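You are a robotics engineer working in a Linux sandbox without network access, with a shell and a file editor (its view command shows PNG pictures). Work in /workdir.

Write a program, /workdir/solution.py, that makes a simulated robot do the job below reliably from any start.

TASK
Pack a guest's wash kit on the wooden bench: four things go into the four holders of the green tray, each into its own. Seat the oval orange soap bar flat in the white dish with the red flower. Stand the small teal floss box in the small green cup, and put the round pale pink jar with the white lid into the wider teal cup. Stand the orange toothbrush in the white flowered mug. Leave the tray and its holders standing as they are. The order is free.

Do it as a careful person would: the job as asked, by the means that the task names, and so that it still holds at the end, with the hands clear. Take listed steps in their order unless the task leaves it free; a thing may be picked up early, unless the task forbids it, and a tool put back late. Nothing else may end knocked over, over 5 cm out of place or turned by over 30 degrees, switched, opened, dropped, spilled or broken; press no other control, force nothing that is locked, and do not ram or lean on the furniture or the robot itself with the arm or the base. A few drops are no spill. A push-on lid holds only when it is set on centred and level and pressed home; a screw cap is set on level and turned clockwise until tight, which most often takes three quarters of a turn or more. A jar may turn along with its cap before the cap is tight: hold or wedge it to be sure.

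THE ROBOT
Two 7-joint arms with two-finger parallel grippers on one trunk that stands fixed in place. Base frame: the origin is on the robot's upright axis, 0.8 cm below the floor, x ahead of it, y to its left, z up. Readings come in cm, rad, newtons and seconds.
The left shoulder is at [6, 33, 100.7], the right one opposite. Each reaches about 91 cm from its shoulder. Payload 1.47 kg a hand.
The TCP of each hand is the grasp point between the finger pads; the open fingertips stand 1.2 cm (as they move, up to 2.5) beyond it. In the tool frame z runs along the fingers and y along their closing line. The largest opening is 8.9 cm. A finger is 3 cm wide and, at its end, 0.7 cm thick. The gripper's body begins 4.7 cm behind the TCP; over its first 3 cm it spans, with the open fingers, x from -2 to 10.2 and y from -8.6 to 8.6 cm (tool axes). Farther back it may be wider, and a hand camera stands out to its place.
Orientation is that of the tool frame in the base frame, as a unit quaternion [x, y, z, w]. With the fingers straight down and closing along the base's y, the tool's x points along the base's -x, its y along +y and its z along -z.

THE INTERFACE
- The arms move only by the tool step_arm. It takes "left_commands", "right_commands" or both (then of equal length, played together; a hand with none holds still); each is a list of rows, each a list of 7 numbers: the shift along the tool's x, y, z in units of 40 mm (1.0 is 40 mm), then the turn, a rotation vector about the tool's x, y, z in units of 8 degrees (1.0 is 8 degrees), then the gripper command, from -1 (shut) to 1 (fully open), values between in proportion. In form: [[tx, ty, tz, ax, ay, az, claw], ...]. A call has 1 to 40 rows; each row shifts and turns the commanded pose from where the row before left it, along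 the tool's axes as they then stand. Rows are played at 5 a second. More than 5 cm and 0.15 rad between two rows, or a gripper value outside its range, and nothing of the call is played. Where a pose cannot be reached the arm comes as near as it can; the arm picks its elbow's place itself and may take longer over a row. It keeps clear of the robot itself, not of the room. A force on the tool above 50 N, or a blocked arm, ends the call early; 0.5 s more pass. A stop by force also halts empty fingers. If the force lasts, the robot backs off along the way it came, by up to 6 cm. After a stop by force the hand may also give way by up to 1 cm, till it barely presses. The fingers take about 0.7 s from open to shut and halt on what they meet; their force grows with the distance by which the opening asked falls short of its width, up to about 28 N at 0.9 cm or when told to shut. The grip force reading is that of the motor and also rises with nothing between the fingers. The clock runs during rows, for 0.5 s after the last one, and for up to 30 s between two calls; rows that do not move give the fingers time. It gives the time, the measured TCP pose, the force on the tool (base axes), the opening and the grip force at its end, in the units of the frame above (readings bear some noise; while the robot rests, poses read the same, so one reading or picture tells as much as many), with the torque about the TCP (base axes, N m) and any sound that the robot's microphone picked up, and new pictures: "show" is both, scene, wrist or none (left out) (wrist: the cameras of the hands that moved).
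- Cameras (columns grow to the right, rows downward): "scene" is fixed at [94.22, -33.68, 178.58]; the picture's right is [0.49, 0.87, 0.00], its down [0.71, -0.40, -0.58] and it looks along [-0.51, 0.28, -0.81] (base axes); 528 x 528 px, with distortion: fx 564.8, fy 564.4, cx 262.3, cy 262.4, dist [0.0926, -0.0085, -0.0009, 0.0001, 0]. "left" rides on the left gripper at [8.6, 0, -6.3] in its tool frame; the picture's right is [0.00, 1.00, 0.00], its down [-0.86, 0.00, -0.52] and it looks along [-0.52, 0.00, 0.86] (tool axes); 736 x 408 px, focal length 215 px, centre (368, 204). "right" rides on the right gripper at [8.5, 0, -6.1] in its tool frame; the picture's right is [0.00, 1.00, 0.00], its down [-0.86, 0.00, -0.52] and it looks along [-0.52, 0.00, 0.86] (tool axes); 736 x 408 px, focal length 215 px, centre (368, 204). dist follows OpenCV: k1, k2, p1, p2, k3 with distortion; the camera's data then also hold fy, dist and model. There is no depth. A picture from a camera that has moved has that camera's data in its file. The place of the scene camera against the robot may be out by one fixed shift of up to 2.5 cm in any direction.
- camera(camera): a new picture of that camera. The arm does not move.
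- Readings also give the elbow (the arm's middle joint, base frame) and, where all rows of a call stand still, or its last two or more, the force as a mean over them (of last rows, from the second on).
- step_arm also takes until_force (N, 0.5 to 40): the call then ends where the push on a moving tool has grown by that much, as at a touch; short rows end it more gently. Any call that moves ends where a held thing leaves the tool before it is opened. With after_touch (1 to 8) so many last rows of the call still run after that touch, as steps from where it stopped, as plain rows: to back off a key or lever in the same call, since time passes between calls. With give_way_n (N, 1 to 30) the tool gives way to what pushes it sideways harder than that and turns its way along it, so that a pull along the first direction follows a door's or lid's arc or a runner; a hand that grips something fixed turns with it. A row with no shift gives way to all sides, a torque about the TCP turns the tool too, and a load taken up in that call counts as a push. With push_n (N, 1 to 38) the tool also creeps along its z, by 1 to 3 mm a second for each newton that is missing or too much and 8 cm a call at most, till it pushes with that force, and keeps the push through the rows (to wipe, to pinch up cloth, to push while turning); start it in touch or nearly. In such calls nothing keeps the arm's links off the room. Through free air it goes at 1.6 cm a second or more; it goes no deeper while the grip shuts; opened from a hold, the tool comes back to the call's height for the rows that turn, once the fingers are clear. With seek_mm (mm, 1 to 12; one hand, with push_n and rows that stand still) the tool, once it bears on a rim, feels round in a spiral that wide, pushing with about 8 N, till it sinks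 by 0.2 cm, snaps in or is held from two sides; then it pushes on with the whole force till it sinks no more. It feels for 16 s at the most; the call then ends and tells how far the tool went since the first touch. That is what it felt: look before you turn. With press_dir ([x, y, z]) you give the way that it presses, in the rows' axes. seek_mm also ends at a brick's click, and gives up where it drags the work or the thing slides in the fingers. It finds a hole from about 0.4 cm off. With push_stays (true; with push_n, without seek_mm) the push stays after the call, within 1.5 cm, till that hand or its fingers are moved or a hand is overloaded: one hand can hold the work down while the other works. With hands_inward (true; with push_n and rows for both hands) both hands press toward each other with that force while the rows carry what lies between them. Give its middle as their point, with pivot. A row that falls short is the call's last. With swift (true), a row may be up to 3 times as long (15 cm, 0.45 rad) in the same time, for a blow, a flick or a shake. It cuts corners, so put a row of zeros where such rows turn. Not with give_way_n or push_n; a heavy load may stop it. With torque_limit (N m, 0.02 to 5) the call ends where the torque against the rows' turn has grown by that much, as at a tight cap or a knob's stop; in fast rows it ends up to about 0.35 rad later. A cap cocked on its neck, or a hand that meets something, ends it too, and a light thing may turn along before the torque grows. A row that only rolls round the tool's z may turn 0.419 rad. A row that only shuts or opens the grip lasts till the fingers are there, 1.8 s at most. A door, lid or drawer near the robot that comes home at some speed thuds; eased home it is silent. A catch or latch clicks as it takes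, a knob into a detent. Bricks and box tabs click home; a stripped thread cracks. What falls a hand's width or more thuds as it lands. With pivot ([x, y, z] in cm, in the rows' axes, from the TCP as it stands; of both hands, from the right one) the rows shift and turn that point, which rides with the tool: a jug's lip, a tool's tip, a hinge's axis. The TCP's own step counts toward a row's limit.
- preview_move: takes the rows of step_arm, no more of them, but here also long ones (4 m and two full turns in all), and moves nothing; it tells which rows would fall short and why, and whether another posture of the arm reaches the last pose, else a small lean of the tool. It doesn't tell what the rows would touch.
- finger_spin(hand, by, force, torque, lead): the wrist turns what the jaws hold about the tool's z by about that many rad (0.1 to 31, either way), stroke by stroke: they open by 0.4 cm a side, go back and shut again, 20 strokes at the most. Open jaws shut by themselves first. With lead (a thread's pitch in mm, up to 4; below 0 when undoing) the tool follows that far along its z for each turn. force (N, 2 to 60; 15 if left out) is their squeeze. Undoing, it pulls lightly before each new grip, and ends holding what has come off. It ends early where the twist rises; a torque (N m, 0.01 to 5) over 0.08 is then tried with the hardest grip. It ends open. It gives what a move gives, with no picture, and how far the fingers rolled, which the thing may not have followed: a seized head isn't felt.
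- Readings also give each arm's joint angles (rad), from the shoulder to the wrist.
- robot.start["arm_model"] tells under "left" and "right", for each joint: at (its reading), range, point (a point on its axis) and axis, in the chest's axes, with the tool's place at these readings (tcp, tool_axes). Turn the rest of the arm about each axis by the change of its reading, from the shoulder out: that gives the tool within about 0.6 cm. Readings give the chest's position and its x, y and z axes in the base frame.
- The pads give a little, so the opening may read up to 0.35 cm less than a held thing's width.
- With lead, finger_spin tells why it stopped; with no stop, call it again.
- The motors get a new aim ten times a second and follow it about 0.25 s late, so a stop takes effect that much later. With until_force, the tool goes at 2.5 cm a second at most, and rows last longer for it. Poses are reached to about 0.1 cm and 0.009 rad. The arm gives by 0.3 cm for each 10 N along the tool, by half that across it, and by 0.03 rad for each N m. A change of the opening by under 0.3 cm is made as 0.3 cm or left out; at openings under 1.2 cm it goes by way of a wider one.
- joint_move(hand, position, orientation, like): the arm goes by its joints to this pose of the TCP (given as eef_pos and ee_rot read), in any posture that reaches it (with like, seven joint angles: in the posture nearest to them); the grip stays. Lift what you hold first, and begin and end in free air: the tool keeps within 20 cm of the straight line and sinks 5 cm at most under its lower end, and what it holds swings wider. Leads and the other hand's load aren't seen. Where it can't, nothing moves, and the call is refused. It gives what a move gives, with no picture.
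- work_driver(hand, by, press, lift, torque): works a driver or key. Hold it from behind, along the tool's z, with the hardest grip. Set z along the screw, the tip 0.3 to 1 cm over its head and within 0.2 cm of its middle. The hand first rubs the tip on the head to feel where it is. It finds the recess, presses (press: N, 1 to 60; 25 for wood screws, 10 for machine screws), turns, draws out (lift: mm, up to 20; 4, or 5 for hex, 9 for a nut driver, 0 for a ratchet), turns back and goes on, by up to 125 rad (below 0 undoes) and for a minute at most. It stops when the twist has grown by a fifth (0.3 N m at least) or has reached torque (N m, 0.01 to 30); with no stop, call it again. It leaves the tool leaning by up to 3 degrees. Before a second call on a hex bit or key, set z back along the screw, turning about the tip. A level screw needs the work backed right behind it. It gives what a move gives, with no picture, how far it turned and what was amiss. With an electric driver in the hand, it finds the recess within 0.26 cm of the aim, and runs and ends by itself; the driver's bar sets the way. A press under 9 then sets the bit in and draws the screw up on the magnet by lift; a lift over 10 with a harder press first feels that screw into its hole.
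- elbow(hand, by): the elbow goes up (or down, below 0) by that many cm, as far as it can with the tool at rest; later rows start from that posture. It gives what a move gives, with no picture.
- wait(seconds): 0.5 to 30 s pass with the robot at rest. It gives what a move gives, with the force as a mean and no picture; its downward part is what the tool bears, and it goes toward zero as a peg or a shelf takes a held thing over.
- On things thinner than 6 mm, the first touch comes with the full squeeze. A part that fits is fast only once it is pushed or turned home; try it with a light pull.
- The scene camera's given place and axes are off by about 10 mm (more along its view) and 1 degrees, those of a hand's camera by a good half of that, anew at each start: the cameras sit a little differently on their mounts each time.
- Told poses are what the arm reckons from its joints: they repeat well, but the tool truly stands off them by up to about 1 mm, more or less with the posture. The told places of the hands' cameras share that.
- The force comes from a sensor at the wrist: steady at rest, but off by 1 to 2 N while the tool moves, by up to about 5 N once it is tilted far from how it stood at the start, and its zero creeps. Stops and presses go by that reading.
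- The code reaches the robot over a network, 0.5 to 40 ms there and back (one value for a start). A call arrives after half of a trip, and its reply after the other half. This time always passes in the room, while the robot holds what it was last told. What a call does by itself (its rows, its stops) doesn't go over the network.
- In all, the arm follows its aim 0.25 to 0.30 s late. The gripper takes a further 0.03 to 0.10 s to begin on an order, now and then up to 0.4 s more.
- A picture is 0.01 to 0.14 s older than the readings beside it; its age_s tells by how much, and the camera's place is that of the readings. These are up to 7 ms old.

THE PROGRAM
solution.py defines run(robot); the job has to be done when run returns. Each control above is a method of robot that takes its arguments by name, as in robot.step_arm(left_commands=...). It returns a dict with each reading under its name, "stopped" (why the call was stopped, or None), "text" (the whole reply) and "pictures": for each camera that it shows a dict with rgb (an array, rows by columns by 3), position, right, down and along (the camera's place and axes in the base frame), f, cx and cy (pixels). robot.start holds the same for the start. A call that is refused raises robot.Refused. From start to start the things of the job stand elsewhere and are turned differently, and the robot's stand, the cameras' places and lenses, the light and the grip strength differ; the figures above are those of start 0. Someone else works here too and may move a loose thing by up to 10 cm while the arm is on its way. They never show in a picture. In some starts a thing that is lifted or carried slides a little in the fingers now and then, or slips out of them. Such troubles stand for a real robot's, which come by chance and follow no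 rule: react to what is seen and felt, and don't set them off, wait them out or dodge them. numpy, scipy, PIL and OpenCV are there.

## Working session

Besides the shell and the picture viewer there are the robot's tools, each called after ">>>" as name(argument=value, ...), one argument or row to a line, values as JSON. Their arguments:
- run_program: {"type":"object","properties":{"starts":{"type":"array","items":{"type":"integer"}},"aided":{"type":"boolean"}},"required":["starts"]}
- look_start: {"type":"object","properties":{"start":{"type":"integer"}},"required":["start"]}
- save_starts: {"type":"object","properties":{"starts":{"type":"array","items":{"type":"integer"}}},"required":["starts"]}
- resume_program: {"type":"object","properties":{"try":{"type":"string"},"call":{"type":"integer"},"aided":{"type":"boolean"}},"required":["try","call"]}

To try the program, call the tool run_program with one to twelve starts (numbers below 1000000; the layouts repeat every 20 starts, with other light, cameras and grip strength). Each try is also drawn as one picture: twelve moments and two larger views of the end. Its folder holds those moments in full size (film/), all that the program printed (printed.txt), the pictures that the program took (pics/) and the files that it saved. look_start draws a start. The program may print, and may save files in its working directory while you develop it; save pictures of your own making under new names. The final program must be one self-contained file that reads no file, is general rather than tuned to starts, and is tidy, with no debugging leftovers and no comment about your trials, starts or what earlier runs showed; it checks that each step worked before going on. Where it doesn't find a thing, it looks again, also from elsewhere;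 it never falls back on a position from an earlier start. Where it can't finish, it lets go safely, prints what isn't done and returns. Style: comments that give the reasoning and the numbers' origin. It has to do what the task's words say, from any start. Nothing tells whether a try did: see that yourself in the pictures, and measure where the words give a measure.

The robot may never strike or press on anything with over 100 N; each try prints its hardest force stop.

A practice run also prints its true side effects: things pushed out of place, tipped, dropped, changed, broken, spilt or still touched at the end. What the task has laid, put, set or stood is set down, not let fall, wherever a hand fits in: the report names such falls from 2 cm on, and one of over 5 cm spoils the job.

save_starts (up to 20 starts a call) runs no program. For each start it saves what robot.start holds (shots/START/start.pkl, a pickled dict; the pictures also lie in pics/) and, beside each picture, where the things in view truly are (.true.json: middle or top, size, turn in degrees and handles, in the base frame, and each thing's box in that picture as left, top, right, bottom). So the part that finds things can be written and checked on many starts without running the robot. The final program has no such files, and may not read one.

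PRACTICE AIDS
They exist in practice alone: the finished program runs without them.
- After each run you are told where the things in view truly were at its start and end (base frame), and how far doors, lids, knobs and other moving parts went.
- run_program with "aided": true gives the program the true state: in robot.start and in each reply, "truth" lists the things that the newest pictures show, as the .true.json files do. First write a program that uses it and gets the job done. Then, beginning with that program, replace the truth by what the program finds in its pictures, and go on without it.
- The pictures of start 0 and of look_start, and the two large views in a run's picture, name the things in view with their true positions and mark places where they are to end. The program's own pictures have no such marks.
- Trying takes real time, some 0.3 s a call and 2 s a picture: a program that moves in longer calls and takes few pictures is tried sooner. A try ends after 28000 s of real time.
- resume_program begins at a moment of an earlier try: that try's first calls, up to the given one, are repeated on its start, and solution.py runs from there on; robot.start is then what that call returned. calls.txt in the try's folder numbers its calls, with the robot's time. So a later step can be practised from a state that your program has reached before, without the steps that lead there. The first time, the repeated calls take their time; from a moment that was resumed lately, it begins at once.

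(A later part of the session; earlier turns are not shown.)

```bash
cd /workdir && cat src/d_arm.py src/e_plan.py
```

```text
# ---------------------------------------------------------------- the arms

ROW_TIME = 0.2
ROW_TURN = 7.5          # degrees in a row; the robot refuses more than 8.6
STRETCH = (22, 64.5)    # shoulder to wrist: folded, and just short of straight (29.8 + 35.1)


def tool_at(station):
    """The tool's pose at a station: x, y, z, lean about x and y, yaw."""
    return twist([*station[:3], *np.radians(station[3:5]), 0]) @ pointing_down(station[5])


def spaced(stations, step, degrees):
    """Stations along a path, no farther apart than step and degrees."""
    legs = np.diff(stations, axis=0)
    lengths = np.maximum(np.linalg.norm(legs[:, :3], axis=1) / step,
                         (np.linalg.norm(legs[:, 3:5], axis=1) + np.abs(legs[:, 5])) / degrees)
    run = np.append(0, np.cumsum(lengths + 1e-6))
    at = np.linspace(0, run[-1], int(run[-1]) + 2)
    return np.column_stack([np.interp(at, run, column) for column in np.transpose(stations)])


class Arm:
    def __init__(self, robot, side):
        self.robot, self.side, self.readings = robot, side, robot.start
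        self.sign = 1 if side == "left" else -1
        self.shoulder = np.array([6, 33 * self.sign, 100.7])
        self.mount, self.cast = np.zeros(6), np.zeros(2)
        self.claw = 1.0
        self.load = None        # the shape in the fingers and its pose in the tool frame

    @property
    def tool(self):
        axes = Rotation.from_quat(self.readings[self.side + "_ee_rot"]).as_matrix()
        return pose(self.readings[self.side + "_eef_pos"], axes)

    @property
    def opening(self):
        return self.readings[self.side + "_gripper_width"]

    def station(self, tool):
        """The inverse of tool_at. The last joint is mid-range with the camera turned
        away from the shoulder, so yaw is counted from there and never crosses its stop."""
        lean = unit(np.cross(-UP, tool[:3, 2])) * angle_between(-UP, tool[:3, 2])
        yaw = heading(Rotation.from_rotvec(-lean, degrees=True).apply(tool[:3, 0]))
        outward = heading(tool[:3, 3] - self.shoulder)
        return np.array([*tool[:3, 3], *lean[:2], outward + wrapped(yaw - outward)])

    def wrist(self, tool):
        """The wrist joint: by the arm's model 24.7 cm behind the TCP and 7.6 off its axis."""
        along = tool[:3, 2]
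        out = tool[:3, 3] - 24.7 * along - self.shoulder
        return self.shoulder + out - 7.6 * unit(out - along * (out @ along))

    def stretch(self, tool):
        return np.linalg.norm(self.wrist(tool) - self.shoulder)

    def strain(self, tool):
        """How awkward a pose is: about 1 near a limit of the arm, infinite beyond it."""
        stretch, station = self.stretch(tool), self.station(tool)
        lean = np.linalg.norm(station[3:5])
        roll = abs(station[5] - heading(self.wrist(tool) - self.shoulder))
        if not STRETCH[0] < stretch < STRETCH[1] or roll > 160 or lean > 80:
            return np.inf
        return (2 * ramp(stretch, 60, STRETCH[1]) ** 2 + 2 * ramp(stretch, 32, STRETCH[0]) ** 2
                + (roll / 140) ** 2 + (lean / 70) ** 2 + ramp(tool[1, 3] * self.sign, 0, -20))

    def within_reach(self, tool):
        """The pose shifted level, toward or from the shoulder, till the arm reaches it."""
        for _ in range(80):
            stretch = self.stretch(tool)
            if STRETCH[0] < stretch < STRETCH[1]:
                break
            outward = unit((tool[:3, 3] - self.shoulder) * (1, 1, 0))
            tool = pose(outward * (0.5 if stretch <= STRETCH[0] else -0.5)) @ tool
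        return tool

    def commands(self, stations):
        poses = [self.tool] + [tool_at(station) for station in stations]
        steps = [inverse(before) @ after for before, after in zip(poses, poses[1:])]
        rows = [[*step[:3, 3] / 4, *Rotation.from_matrix(step[:3, :3]).as_rotvec(degrees=True) / 8, self.claw]
                for step in steps]
        return {self.side + "_commands": np.array(rows).tolist()}

    def can_pass(self, tools):
        """Ask the robot, which knows its joints and its own body, about a way through these poses."""
        stations = np.vstack([np.linspace(self.station(before), self.station(after), 6)[1:]
                              for before, after in zip([self.tool, *tools], tools)])
        try:
            reply = self.robot.preview_move(**self.commands(stations))
        except self.robot.Refused:
            return False
        return "would fall short: row" not in reply["text"]

    def play(self, stations, **options):
        """Run through stations, a row each. Gives whether a force ended the motion."""
        for first in range(0, len(stations), 40):
            self.readings = self.robot.step_arm(**self.commands(stations[first:first + 40]), **options)
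            stopped = self.readings["stopped"]
            # The thinnest hold, on the brush's neck, reads 0.8 cm.
            if self.load and (self.opening < 0.3 or "left the tool" in (stopped or "")):
                self.load = None
                raise Setback("it slipped from the fingers")
            if stopped:
                return True
        return False

    def move(self, tools, speed=15):
        """Go through free air by way of these poses, at so many cm a second."""
        stations = spaced([self.station(tool) for tool in [self.tool, *tools]], speed * ROW_TIME, ROW_TURN)
        # Averaging over three rows eases the start and the stop; one more row lets the arm settle.
        stations = ndimage.uniform_filter1d(np.pad(stations, ((0, 2), (0, 0)), "edge"), 3, axis=0, mode="nearest")
        if self.play(stations):
            raise Setback("the arm met something on its way")

    def feel(self, tool, speed, force=2.0):
        """Go straight toward a pose till something pushes back. Gives whether it did."""
        stations = spaced([self.station(self.tool), self.station(tool)], speed * ROW_TIME, ROW_TURN)
        return self.play(stations[1:], until_force=force)

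    def set_opening(self, width):
        self.claw, self.load = min(2 * width / FULL_OPENING - 1, 1.0), None
        self.readings = self.robot.step_arm(**{self.side + "_commands": [[0] * 6 + [float(self.claw)]]})

    def view(self):
        picture = self.robot.camera(camera=self.side)["pictures"][self.side]
        return View(picture, self.mount, self.cast, self.tool, self.opening)

    def vantage(self, target, height, yaw=0, tilt=15):
        """A pose that shows target to the camera from that height above it; yaw counts
        from straight out. Tilt and place give way as little as the arm's reach demands."""
        options = []
        for leaning in range(-5, 61, 5):
            axes = pointing_down(heading(target - self.shoulder) + yaw, leaning)
            # The middle of what the fingers leave free lies 22 degrees off the tool's axis.
            sight = (axes @ turn("y", -22))[:3, 2]
            wanted = pose(target + sight * height / sight[2]) @ axes @ pose(-CAMERA)
            tool = self.within_reach(wanted)
            options.append((abs(leaning - tilt) / 10 + distance(tool, wanted) / 2 + self.strain(tool), tool))
        return cheapest(options)[1]


# ---------------------------------------------------------------- planning

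class Obstacles:
    """Points to keep clear of, and the bench's top under them."""

    def __init__(self, points, level):
        self.points, self.level = points, level

    def box_gaps(self, frame, boxes):
        """The room round each box and its mirror image in y; below 0 where it is run into."""
        local = apply(inverse(frame), self.points)
        local[:, 1] = np.abs(local[:, 1])
        local = local[((local > boxes.min((0, 2)) - 3) & (local < boxes.max((0, 2)) + 3)).all(1)]
        beyond = np.abs(local[:, None] - boxes.mean(2)) - np.ptp(boxes, axis=2) / 2
        return (np.linalg.norm(beyond.clip(0), axis=2) + np.minimum(beyond.max(2), 0)).min(0, initial=3)

    def heights(self, frame, boxes):
        """How far above the bench each box and its mirror image end."""
        up = np.array([frame[2, 0], -abs(frame[2, 1]), frame[2, 2]])
        return frame[2, 3] + (boxes * up[:, None]).min(2).sum(1) - self.level

    def gaps(self, arm, tool, opening):
        """The room round each part of the hand, and round the wrist joint (6.5 cm in radius)."""
        boxes, wrist = hand_boxes(opening), arm.wrist(tool)
        at_wrist = np.linalg.norm(self.points - wrist, axis=1).min(initial=wrist[2] - self.level) - 6.5
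        return np.append(np.minimum(self.box_gaps(tool, boxes), self.heights(tool, boxes)), at_wrist)

    def altitude(self, arm, tool):
        """The height over the bench of the lowest point of the hand and its load."""
        lowest = self.heights(tool, hand_boxes(arm.opening)).min()
        if arm.load:
            lowest = min(lowest, apply(tool @ arm.load[1], arm.load[0].points)[:, 2].min() - self.level)
        return lowest

    def room(self, arm, tool):
        gaps = self.gaps(arm, tool, arm.opening)
        if arm.load:
            gaps = np.append(gaps, self.box_gaps(tool @ arm.load[1], arm.load[0].box[None]))
        return gaps.min()

    def route(self, arm, goal, via=None):
        """Poses that lead up, across and down to goal, as low as leaves 2 cm of room."""
        ends = [arm.station(arm.tool), arm.station(goal)]
        if via is not None:
            ends.insert(1, np.array([*via[:2], *ends[1][2:]]))
        path = [tool_at(station) for station in spaced(ends, 3, 15)]
        enough = min(2, self.room(arm, arm.tool), self.room(arm, goal)) - 0.1
        options = []
        for rise in range(0, 16, 2):
            altitude = max(self.altitude(arm, arm.tool), self.altitude(arm, goal)) + rise
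            tools = [arm.within_reach(raised(tool, altitude - self.altitude(arm, tool))) for tool in path]
            options.append((enough - min(self.room(arm, tool) for tool in tools), tools))
            if options[-1][0] <= 0:
                break
        return cheapest(options)[1] + [goal]


# tool is the tool's pose in the thing's frame; width is the thing's between the pads.
Grip = namedtuple("Grip", "cost tool width")
# The thing's poses in its holder's frame: above the rim, and set down.
Seat = namedtuple("Seat", "cost entry home")
Plan = namedtuple("Plan", "cost arm grip source seat way")


def grip_at(cost, end, yaw, tilt, width):
    """The grip that has the middle of the fingers' ends at this point of the thing."""
    return Grip(cost, pose(end) @ pointing_down(yaw, tilt) @ pose(-UP * fingertip_reach(width)), width)


def packing_grips(shape):
    """Grips that leave the fingers room in the shape's holder."""
    tilts = np.array([0, 8, -8, 15, -15, 22, -22, 30, -30, 38, 45, 52])
    if shape is JAR:
        # The fingers don't fit between jar and cup. Held by the lid's top, it gets deepest.
        return [grip_at(abs(t) / 8, (0, 0, 1.25), 0, t, 5.2) for t in tilts[np.abs(tilts) <= 30]]
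    if shape is FLOSS:
        # Across its thickness and near its top, the fingers just fit into the cup with it.
        return [grip_at(abs(t) / 6, (0, 0, 1.15), 0, t, 1.8) for t in tilts[np.abs(tilts) <= 15]]
    dips = 1.5 * np.abs(np.sin(np.radians(tilts)))       # of a leaning finger's lower corner
    if shape is SOAP:
        # The pads reach past its widest line. End to end it is held less surely.
        return [grip_at(cost + abs(t) / 30, (0, 0, max(-0.55, dip - 1.1)), yaw, t, width)
                for t, dip in zip(tilts, dips) for cost, yaw, width in ((0, 0, 3.9), (1.5, 90, 6.4))]
    # The brush is held by its neck (x 2.5 to 6.4), which stays above the mug's rim. A hand that
    # leans over the head has less far to turn, but must keep off the bristles, 1.4 cm up.
    grips = []
    for (t, dip), way in itertools.product(zip(tilts, dips), (1, -1)):
        x = 5.95 - 1.4 * np.tan(np.radians(max(t * way, 0))) - 1.5 * np.cos(np.radians(t))
        grips.append(grip_at((t / 35) ** 2, (x, 0, dip - 0.45), 90 + 90 * way, t, 0.8))
    return grips


def righting_grips(shape):
    """Grips for a thing on its side: the hand leans 30 degrees one way and 60 the other."""
    grips = []
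    for yaw, tilt in itertools.product((0, 90), (-30, 60)):
        sine, cosine = np.sin(np.radians(tilt)), np.cos(np.radians(tilt))
        under = turn("z", yaw)[:3, 0] * np.sign(sine)
        depth, width = np.abs(turn("z", yaw)[:2, :2]) @ shape.box[:2, 1]
        end = under * min(depth - 0.15 - 1.5 * cosine, 0.8 * abs(sine)) + UP * (0.5 - 0.8 * cosine)
        grips.append(grip_at(2, end, yaw, tilt, 2 * width))
    return grips


def likenesses(shape, place):
    """The poses in which the shape looks the same."""
    if shape is BRUSH:      # its stem is round, so any side of it may count as the top
        along = place[:3, 0]
        side = unit(np.cross(UP, along))
        return [pose(place[:3, 3], np.column_stack([along, side, np.cross(along, side)]))]
    if shape is JAR:
        return [place @ turn("z", yaw) for yaw in range(0, 360, 15)]
    return [place] + [place @ turn(axis, 180) for axis in "xyz"]


def seats(shape, holder):
    entry = max(holder.rim, 0 if holder is BARE_SPOT else TRAY.rim) + 2
    if holder is DISH:      # the dish's flat is long enough for the soap only about lengthwise
        yaws = [(abs(off) / 10, end + off) for end in (0, 180) for off in (0, 15, -15)]
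    else:
        yaws = [(0, yaw) for yaw in range(0, 360, 15)]
    if holder is not MUG:
        return [Seat(cost, shape.resting(turn("z", yaw), 0, 0, entry), shape.resting(turn("z", yaw), 0, 0, holder.floor))
                for cost, yaw in yaws]
    # The brush goes in head up, leaning by 18 degrees, which leaves 1 cm between it and the mug
    # at the floor and at the rim. So it has little way to tip when it is let go.
    leaning = turn("y", -72) @ pose((9.45, 0, 0))
    return [Seat(cost, turn("z", yaw) @ pose((0, 0, entry)) @ leaning,
                 turn("z", yaw) @ pose((-1.5, 0, holder.floor + 0.1)) @ leaning) for cost, yaw in yaws]


def lowest_tool(holder, site, home, grip):
    """The tool's pose at letting go: the thing at home, or the fingertips on the teal cup's rim."""
    tool = site @ home @ grip.tool
    if holder is TEAL_CUP:
        tips = apply(tool, corners((-1.5, 1.5), [0], [fingertip_reach(grip.width)]))
        tool = raised(tool, site[2, 3] + holder.rim - tips[:, 2].min())
    return tool


def backed_off(tool, level):
    """The pose drawn back along the fingers till their tips are about at level."""
    return tool @ pose(-UP * max((level - tool[2, 3]) / max(-tool[2, 2], 0.4) + 2.5, 3))


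SPARE = 1.6         # the fingers come down this much wider than the thing
LIFT = 2.5          # a load is carried no higher than need be, so that a fall does no harm
HOVER = 7.0         # fingertips at this height pass over any of the four things


def transfer_plans(arms, shape, place, holder, site, fixed, clutter):
    """Ways to take a thing from its place to a holder's site, the easiest first.

    Nothing may be run into among the fixed obstacles. The clutter's bulk is only an upper bound.
    """
    def effort(arm, opening, tool, *others):
        cost = max(arm.strain(each) for each in (tool, *others))
        if cost == np.inf:
            return cost
        gaps = fixed.gaps(arm, tool, opening)
        if gaps.min() < -0.15:
            return np.inf
        return cost + 3 * (ramp(gaps, 1.5, 0) ** 2).sum() + 4 * (ramp(clutter.gaps(arm, tool, opening), 1.5, -1) ** 2).sum()

    def picks(arm, grip):
        for source in likenesses(shape, place):
            tool = source @ grip.tool
            way = [backed_off(tool, fixed.level + HOVER), tool, raised(tool, LIFT)]
            yield effort(arm, grip.width + SPARE, tool, *way), source, way

    def endings(arm, grip):
        for seat in seats(shape, holder):
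            way = [site @ seat.entry @ grip.tool, lowest_tool(holder, site, seat.home, grip)]
            yield seat.cost + effort(arm, grip.width + 0.5, way[1], way[0]), seat, way

    def best_few(options):
        return sorted((option for option in options if option[0] < np.inf), key=lambda option: option[0])[:2]

    plans = []
    grips = packing_grips(shape) + (righting_grips(shape) if holder is BARE_SPOT and shape is not BRUSH else [])
    for arm, grip in itertools.product(arms, grips):
        firsts = best_few(picks(arm, grip))
        for first, last in itertools.product(firsts, best_few(endings(arm, grip)) if firsts else []):
            plans.append(Plan(grip.cost + first[0] + last[0], arm, grip, first[1], last[1], first[2] + last[2]))
    return sorted(plans, key=lambda plan: plan.cost)[:24]
```

```bash
cd /workdir && cat src/f_task.py; cat dev/trace.py dev/build.py
```

```text
# ---------------------------------------------------------------- the job

FOUND = 0.62        # share of an outline that must be confirmed; look-alikes reach about half
ATTEMPTS = 8


class Packer:
    def __init__(self, robot):
        self.robot = robot
        self.arms = [Arm(robot, "left"), Arm(robot, "right")]
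        self.sites = {}         # holder: its pose on the bench
        self.places = {}        # thing: where it was last known to be
        self.packed = set()
        self.views, self.sightings = [], []     # what the clutter is worked out from
        self.clutter = self.bare = np.zeros((0, 3))

    @property
    def level(self):
        return self.sites[TRAY][2, 3]

    # ------------------------------------------------------------ getting about

    def fixed_points(self, but=None):
        clouds = [apply(site, holder.wall()) for holder, site in self.sites.items()]
        for shape, place in self.places.items():
            if shape is not but:
                clouds.append(apply(place, shape.filling))
                if shape is BRUSH and self.holder_at(place[:3, 3]) is MUG:      # it may roll round the rim
                    clouds += [apply(self.sites[MUG], ring(r, r, z)) for r, z in ((4.5, 14), (7, 18), (5, 19), (2, 19))]
        return np.vstack(clouds)

    def travel(self, arm, goal, via=None):
        points = np.vstack([self.fixed_points(arm.load and arm.load[0]), self.clutter])
        arm.move(Obstacles(points, self.level).route(arm, goal, via), 12 if arm.load else 20)

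    def park(self, arm):
        """Put a hand well above the bench on its own side, out of the other's way, with the tray in view."""
        spot = self.sites[TRAY][:3, 3] + (-14, 38 * arm.sign, 24)
        rest = arm.within_reach(pose(spot) @ turn("x", -35 * arm.sign) @ pointing_down(0, 35))
        if distance(arm.tool, rest) > 4:
            self.travel(arm, rest)

    def partner(self, arm):
        return self.arms[arm is self.arms[0]]

    def arms_by_distance(self, point):
        return sorted(self.arms, key=lambda arm: np.linalg.norm(point - arm.shoulder))

    def look(self, arm, target, height, yaw=0, tilt=15):
        """A view of target from at least that height; higher if the hand lacks room there."""
        obstacles = Obstacles(np.vstack([self.fixed_points(), self.clutter]), self.level)
        for more in range(0, 16, 2):
            tool = arm.vantage(target, height + more, yaw, tilt)
            if obstacles.room(arm, tool) > 2.5:
                break
        self.park(self.partner(arm))
        self.travel(arm, tool)
        return arm.view()

    # ------------------------------------------------------------ surveying

    def survey(self):
        pictures = self.robot.start["pictures"]
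        views = [View(pictures["scene"])] + [View(pictures[arm.side], tool=arm.tool, opening=arm.opening)
                                             for arm in self.arms]
        tray = find_tray(views)
        for tilt in (20, 45):
            if tray is None:        # look ahead, from the height at which the hands are known to be free
                for arm in self.arms:
                    arm.move([pose((40, 22 * arm.sign, arm.tool[2, 3])) @ pointing_down(0, tilt)])
                tray = find_tray(views[:1] + [arm.view() for arm in self.arms])
        if tray is None:
            raise Setback("the tray is nowhere to be seen")
        self.sites[TRAY] = tray

        self.views, levels, overviews = [], [], []
        for arm in self.arms:
            # The wood beside the tray is seen with the hand turned and tilted in several
            # ways, which tells the camera's shift and turn apart from the bench's height.
            beside = tray[:3, 3] + (2, 27 * arm.sign, 0)
            views = [self.look(arm, beside + (x, y * arm.sign, 0), 30, yaw * arm.sign, tilt)
                     for x, y, yaw, tilt in ((0, 22, 0, 20), (0, 6, -70, 15), (8, 0, 0, 45), (3, 10, 0, 0),
                                             (0, -6, 70, 15), (-2, -24, 0, 20))]
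            balance_colours(views)
            levels.append(calibrate(views, beside))
            self.views += views
            overviews.append(views[-1])
        self.sites[TRAY] = raised(tray, np.mean(levels) - tray[2, 3])
        self.measure_holders(overviews)
        for shape in HOLDER_OF:
            score, place = self.search(shape, self.views, tray[:3, 3] + (8, 0, 0), (30, 70))
            if score > FOUND / 2:
                self.note(shape, place)
        self.map_clutter()

    def measure_holders(self, views):
        rough = likely_places(TRAY_SHAPE, views, self.sites[TRAY][:3, 3], self.level, (30, 30), 1, 1.0)[0][1]
        tray = raised(fit(TRAY_SHAPE, rough, views, {}, ON_A_TOP, (20, 20, 12, 12, 8, 5, 5)), -TRAY.rim / 2)
        rough = likely_places(DISH_SHAPE, views, tray[:3, 3], self.level + TRAY.floor, (12, 14), 1)[0][1]
        dish = fit(DISH_SHAPE, rough, views, {TRAY: tray}, ON_A_TOP)
        rims = {cup: find_rim(cup, views, tray[:3, 3], 10) for cup in CUPS}
        self.sites = {TRAY: tray, DISH: raised(dish, self.level - dish[2, 3]), **{cup: rims[cup][0] for cup in CUPS}}

    def note(self, shape, place):
        self.places[shape] = place
        self.sightings.append(apply(place, shape.points))

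    def map_clutter(self):
        self.clutter, self.bare = find_clutter(self.views, self.sites[TRAY], self.sightings)

    # ------------------------------------------------------------ finding the things

    def holder_at(self, point):
        for holder in (*CUPS, DISH, TRAY):
            if holder.surrounds(apply(inverse(self.sites[holder]), point)):
                return holder
        return BARE_SPOT

    def search(self, shape, views, middle, span):
        """The shape's best place near middle, and the share of its outline that confirms it."""
        found = []
        for _, rough in likely_places(shape, views, middle, self.level, span):
            place = fit(shape, raised(rough, self.holder_at(rough[:3, 3]).floor), views, self.sites, ON_A_TOP)
            score = agreement(shape, place, views, self.sites)
            # Some ways of lying look much alike from above; the usual one has the benefit of doubt.
            found.append((0.08 * (place[2, 2] < 0.5) - score, score, place))
        return cheapest(found)[1:]

    def inspect(self, shape, point):
        """Look closely round a point of the bench, from two sides. Gives the shape's place or None."""
        for _ in range(2):
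            point = np.array([*point[:2], self.level])
            arm = self.arms_by_distance(point)[0]
            aside = 8 * unit(np.cross(UP, point - arm.shoulder)) * arm.sign
            views = [self.look(arm, point + aside, 24), self.look(arm, point - aside, 24)]
            self.views = self.views[:12] + self.views[12:][-8:] + views
            score, place = self.search(shape, views, point, (24, 30))
            if score < FOUND * 0.7:
                return None
            if np.linalg.norm(place[:2, 3] - point[:2]) < 8:
                break
            point = place[:3, 3]
        return place if score > FOUND else None

    def locate(self, shape):
        """Find a thing: where it was last known to be, else anywhere along the bench."""
        spots = [self.places[shape][:3, 3]] if shape in self.places else []
        sweep = apply(self.sites[TRAY], corners((0, 18), (-50, -25, 0, 25, 50), [0]))
        spots += sorted(sweep, key=lambda spot: np.linalg.norm(spot - spots[0]) if spots else 0)
        for spot in spots:
            place = self.inspect(shape, spot)
            if place is not None:
                self.note(shape, place)
                return place
        return None

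    def is_seated(self, shape, arm):
        """Look into the shape's holder: does it stand on its floor, the right way up?"""
        holder = HOLDER_OF[shape]
        site = self.sites[holder]
        apart, height = (9, 36) if shape is BRUSH else (8, 26) if shape is SOAP else (3, 27)
        aside = unit(np.cross(UP, site[:3, 3] - arm.shoulder)) * apart * arm.sign
        views = [self.look(arm, site[:3, 3] + way * aside, height, 0, 22) for way in (-1, 1)]
        if shape is BRUSH:      # at rest it spans the mug from floor to rim, at about 25 degrees
            model, freedoms = STEM, ANY_WAY
            guesses = [site @ turn("z", yaw) @ pose((-2, 0, holder.floor)) @ turn("y", -65) @ pose((9.45, 0, 0))
                       for yaw in range(0, 360, 15)]
        else:
            model, freedoms = shape, UPRIGHT
            guesses = [site @ shape.resting(turn("z", yaw), 0, 0, holder.floor) for yaw in range(0, 180, 30)]
        fits = [fit(model, guess, views, self.sites, freedoms) for guess in guesses]
        doubt, place = cheapest([(1 - agreement(model, place, views, self.sites), place) for place in fits])
        self.last = 1 - doubt, place
        if 1 - doubt < FOUND or abs(place[2, 3] - guesses[0][2, 3]) > 1.2 or distance(place, site) > 11.5:
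            return False
        self.note(shape, place)
        return True

    # ------------------------------------------------------------ moving a thing

    def bare_spots(self, shape, near):
        """A few roomy spots of the bench, those nearest to a point first."""
        spots = self.bare[::7]
        room = cKDTree(np.vstack([self.fixed_points(shape), self.clutter])).query(spots)[0]
        # Far enough from the bench's edge, nearly all of the 113 square cm within 6 cm is bare.
        inland = cKDTree(self.bare).query_ball_point(spots, 6, return_length=True) > 100
        cost = np.where(inland, np.linalg.norm(spots - near, axis=1) + 4 * (11 - room).clip(0), np.inf)
        for _ in range(4):
            spot = spots[cost.argmin()]
            yield pose(spot)
            cost[np.linalg.norm(spots - spot, axis=1) < 10] = np.inf

    def transfer(self, shape, place):
        """Take a thing to its holder or, if no one grip serves for that, to a better place."""
        self.map_clutter()
        fixed, clutter = Obstacles(self.fixed_points(shape), self.level), Obstacles(self.clutter, self.level)
        home = HOLDER_OF[shape]
        stops = ((BARE_SPOT, spot) for spot in self.bare_spots(shape, self.sites[home][:3, 3]))
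        for holder, site in itertools.chain([(home, self.sites[home])], stops):
            for plan in transfer_plans(self.arms, shape, place, holder, site, fixed, clutter):
                self.park(self.partner(plan.arm))
                if plan.arm.can_pass(plan.way):
                    self.pick_up(shape, plan)
                    self.set_down(shape, plan, holder, site)
                    return plan.arm if holder is home else None
        raise Setback("no grip reaches it")

    def pick_up(self, shape, plan):
        arm, grip = plan.arm, plan.grip
        self.park(self.partner(arm))
        arm.set_opening(grip.width + SPARE)
        self.travel(arm, backed_off(plan.source @ grip.tool, self.level + HOVER))

        views = [arm.view()]
        place = fit(shape, plan.source, views, self.sites, SHIFTING)
        if agreement(shape, place, views, self.sites) < FOUND * 0.8 or distance(place, plan.source) > 0.7:
            raise Setback("it is no longer where it was seen")
        tool = place @ grip.tool
        arm.move([backed_off(tool, self.level + HOVER)])
        if arm.feel(tool @ pose(-UP), 2.5, 3.0) or arm.feel(tool, 1.0):
            blocked = distance(arm.tool, tool) > 0.4
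            arm.move([arm.tool @ pose(-UP * 0.1)])
            if blocked:
                raise Setback("the fingers met something on their way down")

        arm.set_opening(0)
        # The pads give by up to 0.35 cm.
        if not -0.5 < arm.opening - grip.width < 0.45:
            raise Setback("the fingers did not close on it as planned")
        arm.load = shape, inverse(arm.tool) @ place
        arm.move([raised(arm.tool, 3)], 8)

    def measure_load(self, arm, views):
        """Find how the load sits. Between flat pads it can only slide and turn in their plane."""
        shape, held = arm.load
        axes = arm.tool[:3, :3]
        freedoms = np.vstack([axes[:, [0, 2, 1]] * (1, 1, 0), axes[:, [0, 2, 1]] * (0, 0, 1)])
        place = fit(shape, arm.tool @ held, views, {}, freedoms)
        return place

    def set_down(self, shape, plan, holder, site):
        arm, grip, seat = plan.arm, plan.grip, plan.seat
        entry, tray = site @ seat.entry @ grip.tool, self.sites[TRAY]
        here, there = apply(inverse(tray), [arm.tool[:3, 3], entry[:3, 3]])
        if holder is not BARE_SPOT and abs(here[1]) > TRAY.half_axes[1]:
            # Stay low up to the tray's side and come in from there, so that the load
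            # never hangs over another holder, nor high up by the bench's edge.
            sideways = np.sign(here[1]) * (TRAY.half_axes[1] + 7) - there[1]
            gate = pose(tray[:3, 1] * sideways) @ entry
            obstacles = Obstacles(np.vstack([self.fixed_points(shape), self.clutter]), self.level)
            low = raised(gate, LIFT - obstacles.altitude(arm, gate))
            self.travel(arm, arm.within_reach(low if obstacles.room(arm, low) > 1.5 else gate))
        self.travel(arm, entry)

        self.measure_load(arm, [arm.view(), self.partner(arm).view()])
        grip = grip._replace(tool=inverse(arm.load[1]))
        entry, low = site @ seat.entry @ grip.tool, lowest_tool(holder, site, seat.home, grip)
        down = unit(low[:3, 3] - entry[:3, 3])
        arm.move([entry])
        touched = arm.feel(pose(-1.2 * down) @ low, 2.5, 3.0) or arm.feel(pose(0.8 * down) @ low, 0.7, 1.5)
        if not touched or distance(arm.tool, low) > 1.0:
            raise Setback("it did not go home in its holder")
        self.places[shape] = arm.tool @ arm.load[1]
        arm.set_opening(arm.opening + (1.6 if shape is BRUSH else 0.5))
        arm.move([backed_off(arm.tool, self.level + max(holder.rim + 2, HOVER)) @ pose(-UP * 3 * (shape is BRUSH))], 6)

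    def back_away(self):
        """After a setback: lift a load clear, or open the fingers and draw them back."""
        for arm in self.arms:
            if not arm.load and arm.tool[2, 3] < self.level + 14:
                if arm.claw == -1:
                    arm.set_opening(arm.opening + 1)
                arm.move([arm.within_reach(backed_off(arm.tool, self.level + HOVER))], 8)

    def pack(self, shape):
        for _ in range(ATTEMPTS):
            try:
                place = self.locate(shape)
                if place is None:
                    print(f"The {shape.name} is nowhere to be seen.")
                    return
                arm = self.transfer(shape, place)
                if arm and self.is_seated(shape, arm):
                    self.packed.add(shape)
                    return
            except Setback as setback:
                print(f"The {shape.name}: {setback}.")
                self.back_away()


def run(robot):
    packer = Packer(robot)
    packer.survey()
    for shape in HOLDER_OF:
        packer.pack(shape)
    for arm in packer.arms:
        packer.park(arm)
    print("Not packed:", [shape.name for shape in HOLDER_OF if shape not in packer.packed])


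# ================= dev tracing =================
import sys, pickle, time, traceback
_NAMES={SOAP:'honey soap bar',FLOSS:'dental floss box',JAR:'lip balm jar',BRUSH:'toothbrush',GREEN_CUP:'dosing cup',TEAL_CUP:'mixing cup',MUG:'flowered tooth mug',DISH:'flowered soap dish',TRAY:'peg tray'}
_LOG=[]; _T={}; _EV=[]; _S={'t':0}
def _say(*a): print(f"[{len(_LOG)} {_S['t']:.0f}s]",*a,file=_S['f'],flush=True)
def _note(r):
    for t in r.get('truth') or []:
        if isinstance(t,dict) and 'centre' in t and 'size' in t:
            if t['name']=='toothbrush' and abs(max(t['size'])-18.9)>0.35 and t['centre'][1]>20: continue
            if t['name']=='toothbrush' and (t['centre'][1]>25 or t['centre'][0]>88): continue
            _T[t['name']]=t
class _Robot:
    def __init__(s,r): s.r=r; s.start=r.start; s.Refused=r.Refused; _note(r.start)
    def __getattr__(s,n):
        def f(**k):
            try: r=getattr(s.r,n)(**k)
            except s.Refused as e: _LOG.append((n,k,{})); _say('REFUSED',n,e); raise
            q=dict(r); q['pictures']={c:{a:b for a,b in p.items() if a!='rgb'} for c,p in r['pictures'].items()}
            _LOG.append((n,k,q)); _note(r); _S['t']=r.get('time_s',_S['t'])
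            if r['stopped'] and 'as much as was asked' not in r['stopped']: _say('stop:',r['stopped'][:90])
            if n=='preview_move' and 'every row' not in r['text']: _say('preview:',r['text'][:170])
            return r
        return f
def _err(k,X):
    t=_T.get(_NAMES[k])
    if X is None: return 'None'
    return f"{X[:3,3]}"+(f" err {X[:3,3]-t['centre']} dyaw {(heading(X[:3,0])-t['yaw']+90)%180-90:.0f} tilt {t['tilt']}" if t else '')
def _wrap(cls,name,post):
    f=getattr(cls,name)
    def g(*a,**k):
        r=f(*a,**k); post(r,*a); return r
    setattr(cls,name,g)
def _state(P): return dict(sites={h.name:p for h,p in P.sites.items()},places={h.name:p for h,p in P.places.items()},mounts={a.side:(a.mount.copy(),a.cast.copy()) for a in P.arms},loads={a.side:a.load and (a.load[0].name,a.load[1]) for a in P.arms})
_wrap(Packer,'__init__',lambda r,P,*a:_S.update(P=P))
_wrap(Arm,'view',lambda r,a,*x:_EV.append((len(_LOG),a.side,_state(_S['P']))))
_wrap(Packer,'measure_holders',lambda r,P,*a:_say('holders',*[f"{h.name} {p[:2,3]-_T[_NAMES[h]]['centre'][:2] if _T else p[:2,3]}" for h,p in P.sites.items()]))
_wrap(Packer,'search',lambda r,P,sh,*a:_say('search',sh.name,f'{r[0]:.2f}',_err(sh,r[1])))
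_wrap(Packer,'is_seated',lambda r,P,sh,*a:_say('seated',sh.name,r,f'{P.last[0]:.2f}',_err(sh,P.last[1])))
_wrap(Packer,'measure_load',lambda r,P,a,*x:_say('load belief',_err(a.load[0],a.tool@a.load[1]),'fit',_err(a.load[0],r)))
_pick=Packer.pick_up
def _pick_up(P,shape,p):
    m=p.arm; o=f'{m.side} {p.cost:.1f} w{p.grip.width:.1f}'
    for t in (p.way[1],p.way[-1]): o+=f' ({m.station(t)[5]-heading(t[:3,3]-m.shoulder):.0f},{np.degrees(np.arcsin(t[2,0])):.0f},{m.stretch(t):.0f})'
    _say('plan',shape.name,'to',p.way[-1][:2,3],o); _pick(P,shape,p); _say('picked',m.opening,m.readings[m.side+'_finger_force'])
Packer.pick_up=_pick_up
def _inhand(r,a,*x):
    t=a.load and _T.get(_NAMES[a.load[0]])
    if t:
        d=apply(inverse(a.tool),t['centre'])-a.load[1][:3,3]; X=a.tool@a.load[1]
        tilt=90-angle_between(X[:3,0],UP) if a.load[0] is BRUSH else angle_between(X[:3,2],UP)
        if np.linalg.norm(d)>0.4 or abs(abs(tilt)-t['tilt'])>3: _say('SLID',a.load[0].name,d,'tilt',t['tilt'],f'vs {tilt:.0f} w',a.opening)
_wrap(Arm,'play',_inhand)
_run=run
def run(robot):
    np.set_printoptions(precision=2,suppress=True)
    _S['f']=open('out.txt','w'); so=sys.stdout; sys.stdout=_S['f']
    try: _run(_Robot(robot))
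    except Exception: traceback.print_exc(file=_S['f']); print('CRASH',file=so)
    finally:
        sys.stdout=so; _say('end'); _S['f'].close()
        pickle.dump(({k:v for k,v in robot.start.items() if k!='pictures'},_LOG,_EV),open('log.pkl','wb'))
import sys,glob
parts=sorted(glob.glob('/workdir/src/?_*.py'))
s=''.join(open(p).read() for p in parts)
if len(sys.argv)>1: s+=open(f'/workdir/dev/{sys.argv[1]}.py').read()
open('/workdir/solution.py','w').write(s); print(len(s.splitlines()),'lines')
```

```bash
cd /workdir && cat dev/rv.py dev/replay.py dev/plan_ev.py dev/cl.py; ls runs; cat runs/008_start15/out.txt | cut -c1-220
```

```text
from ev import *
import json
BY={k.name:k for k in NAMES}
class Try:
    def __init__(s,run,st):
        s.dir=f'/workdir/runs/{int(run):03d}_start{st}'; s.start,s.L,s.EV=pickle.load(open(s.dir+'/log.pkl','rb')); s.ev={n:(side,S) for n,side,S in s.EV}; s.tag=f'{run}/{st}'
        s.files=dict(zip([i+1 for i,l in enumerate(s.L) if l[2].get('pictures')],[f for f in sorted(glob.glob(s.dir+'/pics/*.png'),key=lambda f:int(f.split('/')[-1].split('_')[0])) if '/000_' not in f]))
        s.mounts=s.EV[-1][2]['mounts']
    def reading(s,n):
        for _,_,r in s.L[:n][::-1]:
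            if 'time_s' in r: return r
        return s.start
    def view(s,n):
        side,p=list(s.L[n-1][2]['pictures'].items())[0]; p=dict(p); p['rgb']=cv2.imread(s.files[n])[...,::-1]; r=s.reading(n)
        return View(p,*s.mounts[side],tool(r,side),r[side+'_gripper_width'])
    def sites(s,n): return {BY[k]:v for k,v in s.ev[n][1]['sites'].items()}
    def places(s,n): return {BY[k]:v for k,v in s.ev[n][1]['places'].items()}
    def load(s,n):
        side,S=s.ev[n]; l=S['loads'][side]; return l and (BY[l[0]],l[1])
    def truth(s,n,k):
        for _,_,r in s.L[:n][::-1]:
            for t in r.get('truth') or []:
                if t['name']==NAMES[k] and 'centre' in t and not (k is BRUSH and (t['centre'][1]>25 or t['centre'][0]>88)): return t
    def marks(s,word):
        return [(int(l[1:].split()[0]),l) for l in open(s.dir+'/out.txt') if l.startswith('[') and word in l]
    def before(s,n,k=1): return [m for m in s.ev if m<=n][-k:]
def label(im,t): cv2.putText(im,str(t),(3,14),0,.45,(0,255,255),1,cv2.LINE_AA); return im
from rv import *
import importlib.util
class Done(BaseException): pass
class Replay:
    class Refused(Exception): pass
    def __init__(s,T,stop):
        s.T=T; s.n=0; s.stop=stop; s.start=dict(T.start,pictures={})
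        for c in ('scene','left','right'):
            s.start['pictures'][c]=dict(json.load(open(f'{T.dir}/pics/000_{c}.json')),rgb=cv2.imread(f'{T.dir}/pics/000_{c}.png')[...,::-1])
    def __getattr__(s,name):
        def f(**k):
            s.n+=1
            if s.n>s.stop: raise Done
            n,_,r=s.T.L[s.n-1]; assert n==name,(s.n,n,name); r=dict(r)
            r['pictures']={c:dict(p,rgb=cv2.imread(s.T.files[s.n])[...,::-1]) for c,p in r['pictures'].items()}; return r
        return f
def replay(T,stop):
    sp=importlib.util.spec_from_file_location('old',T.dir+'/solution.py'); old=importlib.util.module_from_spec(sp); sp.loader.exec_module(old)
    old._S['f']=open('/tmp/replay.txt','w')
    try: old._run(Replay(T,stop))
    except Done: pass
    return old,old._S['P']
from ev import *
import json
class Fake:
    class Refused(Exception): pass
    def __init__(s,st): s.start=st
    def preview_move(s,**k): return {'text':''}
def layout(i):
    T={}
    for c in ('scene','left','right'):
        for t in json.load(open(f'/workdir/shots/{i}/pics/000_{c}.true.json'))['things']:
            if 'centre' in t and not (t['name']=='toothbrush' and (t['size'][0]<10 or t['centre'][1]>25)): T[t['name']]=t
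    P=Packer(Fake(pickle.load(open(f'/workdir/shots/{i}/start.pkl','rb'))))
    J=T['lip balm jar']; z=J['foot_top_z'][0]; tray=pose([*J['centre'][:2],z])@turn('z',J['yaw']+90)@pose([6.1,-23,0])
    P.sites={TRAY:tray,GREEN_CUP:tray@pose([-5.45,-7.5,0]),TEAL_CUP:tray@pose([5.4,6,0]),MUG:tray@pose([4.5,-7.5,0]),DISH:tray@pose([-4.5,5,0])@turn('z',90)}
    P.places={sh:sh.resting(turn('z',T[NAMES[sh]]['yaw']),*T[NAMES[sh]]['centre'][:2],z) for sh in HOLDER_OF}
    return P
def desc(p,holder,site):
    if p is None: return 'NONE'
    a=p.arm; o=f'{a.side[0]} {p.cost:.1f} w{p.grip.width:.1f}'
    for t in (p.source@p.grip.tool,site@p.seat.home@p.grip.tool):
        s=a.station(t); o+=f' ({s[5]-heading(t[:3,3]-a.shoulder):.0f},{np.degrees(np.arcsin(t[2,0])):.0f},{a.stretch(t):.0f})'
    return o
if __name__=='__main__':
  for i in range(20):
    P=layout(i); o=f'{i}'; t=time.time()
    for sh,h in HOLDER_OF.items():
        p=plan_transfer(P.arms,sh,P.places[sh],h,P.sites[h],Obstacles(P.fixed_points(sh),P.level),Obstacles(P.clutter,P.level))
        o+=' | '+desc(p,h,P.sites[h])
        if p: P.places[sh]=P.sites[h]@p.seat.home
    print(o,f'{time.time()-t:.0f}s')
from rv import *
def cmap(T,n):
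    S=T.sites(n); tray=S[TRAY]
    ms=list(T.ev)[:12]+[m for k,_ in T.marks('] search') if 12<list(T.ev).index(T.before(k)[0]) and k<=n for m in T.before(k,2)][-10:]
    known=[apply(p,sh.points) for m in T.ev if m<=n+5 for sh,p in T.places(m).items()]
    known=list({k.tobytes():k for k in known}.values())
    t=time.time(); pts,bare=find_clutter([T.view(m) for m in ms],tray,known); t=time.time()-t
    H=np.zeros((75,160)); q=apply(inverse(tray),pts); np.maximum.at(H,(np.round(q[:,0]).astype(int)+30,np.round(q[:,1]).astype(int)+80),q[:,2]+.5)
    im=cv2.applyColorMap(np.uint8(H*18),cv2.COLORMAP_JET); im[H==0]=0; q=apply(inverse(tray),bare); m=np.zeros(H.shape,bool); m[np.round(q[:,0]).astype(int)+30,np.round(q[:,1]).astype(int)+80]=1; im[m&(H==0)]=90
    for k in known:
        q=np.round(apply(inverse(tray),k)).astype(int); im[q[:,0]+30,q[:,1]+80]=255
    return label(cv2.resize(im[10:],None,fx=4,fy=4,interpolation=0),f'{T.tag} {n} {t:.1f}s')
if __name__=='__main__':
    ims=[]
    for a in sys.argv[1:]:
        r,s,n=a.split('/'); ims.append(cmap(Try(r,s),int(n)))
    montage(ims,2,'/workdir/view/a.png')
002_start0
003_start0
004_start0
005_start0
006_start10
006_start13
006_start16
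006_start2
006_start6
006_start9
007_start0
007_start1
007_start2
008_start10
008_start15
008_start3
008_start4
008_start5
008_start6
[26 61s] holders green tray [0.04 0.03] flowered dish [0.05 0.11] green cup [0.   0.05] teal cup [-0.22 -0.01] flowered mug [-0.04  0.09]
[26 61s] search jar 0.84 [56.39 22.66 88.58] err [-0.01 -0.04  0.28] dyaw -52 tilt 0
[26 61s] search soap bar 0.95 [77.33 11.41 88.03] err [-0.07  0.01  0.03] dyaw 1 tilt 0
[26 61s] search floss box 0.97 [ 67.04 -22.67  88.93] err [-0.06  0.03  0.03] dyaw 0 tilt 0
[26 61s] search toothbrush 0.85 [ 57.77 -41.99  87.11] err [-0.13  0.01 -0.19] dyaw -0 tilt 0
[31 75s] search jar 0.92 [56.43 22.64 88.58] err [ 0.03 -0.06  0.28] dyaw -23 tilt 0
[32 75s] plan jar to [66.87  5.29] left 3.8 w5.2 (1,8,43) (24,8,59)
[40 87s] picked 5.12 25.2
[44 93s] load belief [67.22  5.32 97.91] err [0.12 0.02 0.21] dyaw 82 tilt 1 fit [67.05  5.33 97.78] err [-0.05  0.03  0.08] dyaw 82 tilt 1
[53 106s] seated jar True 0.92 [67.31  5.3  89.41] err [0.01 0.   0.21] dyaw -90 tilt 0
[57 110s] search soap bar 0.99 [77.39 11.38 88.03] err [-0.01 -0.02  0.03] dyaw 1 tilt 0
[58 110s] plan soap bar to [56.84  4.74] left 5.6 w6.4 (48,15,64) (26,15,47)
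The soap bar: it is no longer where it was seen.
[66 122s] search soap bar 0.99 [77.99  3.14 88.03] err [-0.01  0.04  0.03] dyaw -0 tilt 0
[70 126s] search soap bar 1.00 [77.99  3.1  88.03] err [-0.01  0.    0.03] dyaw -0 tilt 0
The soap bar: no grip reaches it.
[74 131s] search soap bar 1.00 [78.    3.1  88.03] err [-0.    0.    0.03] dyaw 0 tilt 0
The soap bar: no grip reaches it.
[78 137s] search soap bar 1.00 [78.01  3.09 88.03] err [ 0.01 -0.01  0.03] dyaw -0 tilt 0
The soap bar: no grip reaches it.
[82 142s] search soap bar 1.00 [78.01  3.09 88.03] err [ 0.01 -0.01  0.03] dyaw -0 tilt 0
The soap bar: no grip reaches it.
[86 148s] search soap bar 1.00 [77.98  3.09 88.03] err [-0.02 -0.01  0.03] dyaw -0 tilt 0
The soap bar: no grip reaches it.
[90 153s] search soap bar 1.00 [78.    3.09 88.03] err [-0.   -0.01  0.03] dyaw -1 tilt 0
The soap bar: no grip reaches it.
[94 158s] search soap bar 1.00 [78.01  3.1  88.03] err [0.01 0.   0.03] dyaw -0 tilt 0
The soap bar: no grip reaches it.
[99 168s] search floss box 0.98 [ 67.05 -22.71  88.93] err [-0.05 -0.01  0.03] dyaw -1 tilt 0
[100 168s] plan floss box to [55.9  -7.75] right 3.3 w1.8 (-101,0,57) (18,0,51)
[108 182s] picked 1.81 25.1
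[112 190s] load belief [55.89 -7.75 97.35] err [-0.01 -0.05  0.05] dyaw 0 tilt 0 fit [55.92 -7.73 97.31] err [ 0.02 -0.03  0.01] dyaw 0 tilt 0
[121 205s] seated floss box True 0.97 [55.85 -7.65 89.96] err [-0.05  0.05  0.06] dyaw -0 tilt 1
[125 210s] search toothbrush 0.85 [ 57.78 -42.03  87.11] err [-0.12 -0.03 -0.19] dyaw -0 tilt 0
[126 210s] plan toothbrush to [66.5  -7.74] right 4.8 w0.8 (22,-8,54) (7,64,40)
[134 224s] picked 0.8 24.3
[135 227s] stop: stopped in row 14 (right hand): the held thing left the tool; the commanded pose is now th
The toothbrush: it slipped from the fingers.
[139 233s] search toothbrush 0.64 [ 74.42 -20.85  87.11] err [-1.88 -0.65 -0.19] dyaw 2 tilt 147
[143 238s] search toothbrush 0.61 [ 76.15 -20.02  87.11] err [-0.15  0.18 -0.19] dyaw 1 tilt 147
[147 244s] search toothbrush 0.86 [ 77.15 -19.17  87.11] err [ 0.85  1.03 -0.19] dyaw 1 tilt 147
[151 248s] search toothbrush 0.56 [ 76.24 -20.03  87.11] err [-0.06  0.17 -0.19] dyaw 1 tilt 147
[155 253s] search toothbrush 0.54 [ 73.76 -21.44  87.11] err [-2.54 -1.24 -0.19] dyaw 1 tilt 147
[159 258s] search toothbrush 0.62 [ 76.19 -20.03  87.11] err [-0.11  0.17 -0.19] dyaw 1 tilt 147
[163 264s] search toothbrush 0.32 [ 68.61 -24.06  87.11] err [-7.69 -3.86 -0.19] dyaw 1 tilt 147
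[167 268s] search toothbrush 0.54 [ 74.68 -20.76  87.11] err [-1.62 -0.56 -0.19] dyaw 0 tilt 147
[171 273s] search toothbrush 0.60 [ 76.53 -20.27  87.11] err [ 0.23 -0.07 -0.19] dyaw -1 tilt 147
[175 279s] search toothbrush 0.59 [ 76.24 -20.09  87.11] err [-0.06  0.11 -0.19] dyaw 0 tilt 147
[179 283s] search toothbrush 0.57 [ 76.18 -20.24  87.11] err [-0.12 -0.04 -0.19] dyaw -0 tilt 147
[183 289s] search toothbrush 0.62 [ 76.22 -20.08  87.11] err [-0.08  0.12 -0.19] dyaw 0 tilt 147
[188 297s] search toothbrush 0.17 [72.04  2.63 87.11] err [-4.26 22.83 -0.19] dyaw -8 tilt 147
[192 302s] search toothbrush 0.31 [87.86  3.93 87.11] err [11.56 24.13 -0.19] dyaw 73 tilt 147
[196 308s] search toothbrush 0.20 [78.08 62.36 87.11] err [ 1.78 82.56 -0.19] dyaw 45 tilt 147
[200 313s] search toothbrush 0.21 [79.39 49.2  87.11] err [ 3.09 69.4  -0.19] dyaw -88 tilt 147
The toothbrush is nowhere to be seen.
Not packed: ['soap bar', 'toothbrush']
[201 316s] end
```

```bash
cd /workdir && cat runs/008_start5/out.txt | cut -c1-220; cp runs/008_start5/film.png view/a.png
```

```text
[26 61s] holders green tray [0.14 0.14] flowered dish [0.1  0.16] green cup [0.02 0.12] teal cup [-0.12 -0.  ] flowered mug [-0.02  0.08]
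[26 61s] search jar 0.89 [52.35 25.21 88.6 ] err [0.05 0.01 0.2 ] dyaw -31 tilt 0
[26 61s] search soap bar 0.95 [64.86 34.7  88.05] err [-0.04  0.    0.05] dyaw -0 tilt 0
[26 61s] search floss box 0.96 [ 61.61 -28.08  88.95] err [0.11 0.02 0.05] dyaw -1 tilt 0
[26 61s] search toothbrush 0.88 [ 53.41 -47.42  87.13] err [ 0.01 -0.02 -0.17] dyaw -0 tilt 0
[31 78s] search jar 0.91 [52.31 25.16 88.6 ] err [ 0.01 -0.04  0.2 ] dyaw -21 tilt 0
[32 78s] plan jar to [62.68  7.5 ] left 2.8 w5.2 (-1,0,43) (-6,0,58)
[40 90s] picked 5.15 28.2
[44 95s] load belief [62.62  7.41 98.07] err [ 0.12 -0.09  0.27] dyaw 83 tilt 0 fit [62.44  7.51 98.16] err [-0.06  0.01  0.36] dyaw 83 tilt 0
[53 108s] seated jar True 0.95 [62.7   7.49 89.33] err [ 0.   -0.01  0.03] dyaw -65 tilt 0
[57 113s] search soap bar 0.95 [64.87 34.71 88.05] err [-0.03  0.01  0.05] dyaw -0 tilt 0
[58 113s] plan soap bar to [52.8   7.26] left 1.8 w6.4 (-36,0,53) (23,0,48)
[66 126s] picked 6.33 27.7
[70 132s] load belief [52.93  7.3  96.08] err [ 0.03 -0.    0.08] dyaw -1 tilt 0 fit [52.78  7.31 95.87] err [-0.12  0.01 -0.13] dyaw -1 tilt 0
[79 147s] seated soap bar True 0.97 [52.76  7.34 88.95] err [-0.04  0.04 -0.05] dyaw -2 tilt 0
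[84 155s] search floss box 0.99 [ 61.67 -28.09  88.95] err [0.17 0.01 0.05] dyaw -2 tilt 0
[85 155s] plan floss box to [50.92 -5.18] right 2.8 w1.8 (-30,0,51) (13,0,49)
[93 167s] picked 1.79 28.1
[95 173s] SLID floss box [-0.06 -0.01  0.65] tilt 0 vs 0 w 1.79
[97 173s] load belief [50.85 -5.16 97.35] err [-0.05  0.04  0.65] dyaw 0 tilt 0 fit [50.83 -5.17 96.56] err [-0.07  0.03 -0.14] dyaw 0 tilt 0
[98 174s] SLID floss box [-0.02 -0.    0.64] tilt 0 vs 0 w 1.79
[99 177s] SLID floss box [-0.03 -0.03  0.7 ] tilt 1 vs 0 w 1.79
[100 179s] SLID floss box [-0.1   0.03  0.68] tilt 1 vs 0 w 1.79
[106 186s] seated floss box True 0.87 [51.1  -5.19 89.93] err [0.1  0.11 0.03] dyaw -1 tilt 1
[110 191s] search toothbrush 0.72 [ 53.51 -47.39  87.13] err [ 0.11  0.01 -0.17] dyaw -0 tilt 0
[111 191s] plan toothbrush to [61.25 -6.47] right 5.3 w0.8 (62,8,40) (94,-64,58)
[119 205s] picked 0.81 27.6
[123 213s] load belief [ 62.26  -8.27 108.56] err [ 0.16 -0.17  0.16] dyaw 1 tilt 72 fit [ 62.35  -8.41 108.27] err [ 0.25 -0.31 -0.13] dyaw 1 tilt 72
[132 234s] seated toothbrush False 0.55 [60.71 -5.04 93.6 ] err [-0.99  2.36 -2.9 ] dyaw -16 tilt 66
[136 238s] search toothbrush 0.27 [51.66 12.86 88.13] err [-10.04  20.26  -8.37] dyaw 4 tilt 66
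[141 247s] search toothbrush 0.38 [ 60.81 -27.51  87.13] err [ -0.89 -20.11  -9.37] dyaw -28 tilt 66
[145 253s] search toothbrush 0.27 [84.14  7.41 87.13] err [22.44 14.81 -9.37] dyaw -26 tilt 66
[150 262s] search toothbrush 0.29 [67.62 -4.04 87.13] err [ 5.92  3.36 -9.37] dyaw 57 tilt 66
[154 268s] search toothbrush 0.33 [ 73.14 -39.94  87.13] err [ 11.44 -32.54  -9.37] dyaw 51 tilt 66
[159 276s] search toothbrush 0.23 [50.15  1.48 88.13] err [-11.55   8.88  -8.37] dyaw -76 tilt 66
[163 281s] search toothbrush 0.34 [83.56 -2.15 87.13] err [21.86  5.25 -9.37] dyaw -33 tilt 66
[168 290s] search toothbrush 0.14 [ 39.84 -43.3   87.13] err [-21.86 -35.9   -9.37] dyaw -32 tilt 66
[172 295s] search toothbrush 0.27 [ 73.37 -42.95  87.13] err [ 11.67 -35.55  -9.37] dyaw 74 tilt 66
[177 303s] search toothbrush 0.24 [75.35 64.77 87.13] err [13.65 72.17 -9.37] dyaw -46 tilt 66
[181 308s] search toothbrush 0.24 [75.96 51.19 87.13] err [14.26 58.59 -9.37] dyaw 1 tilt 66
The toothbrush is nowhere to be seen.
Not packed: ['toothbrush']
[182 311s] end
```

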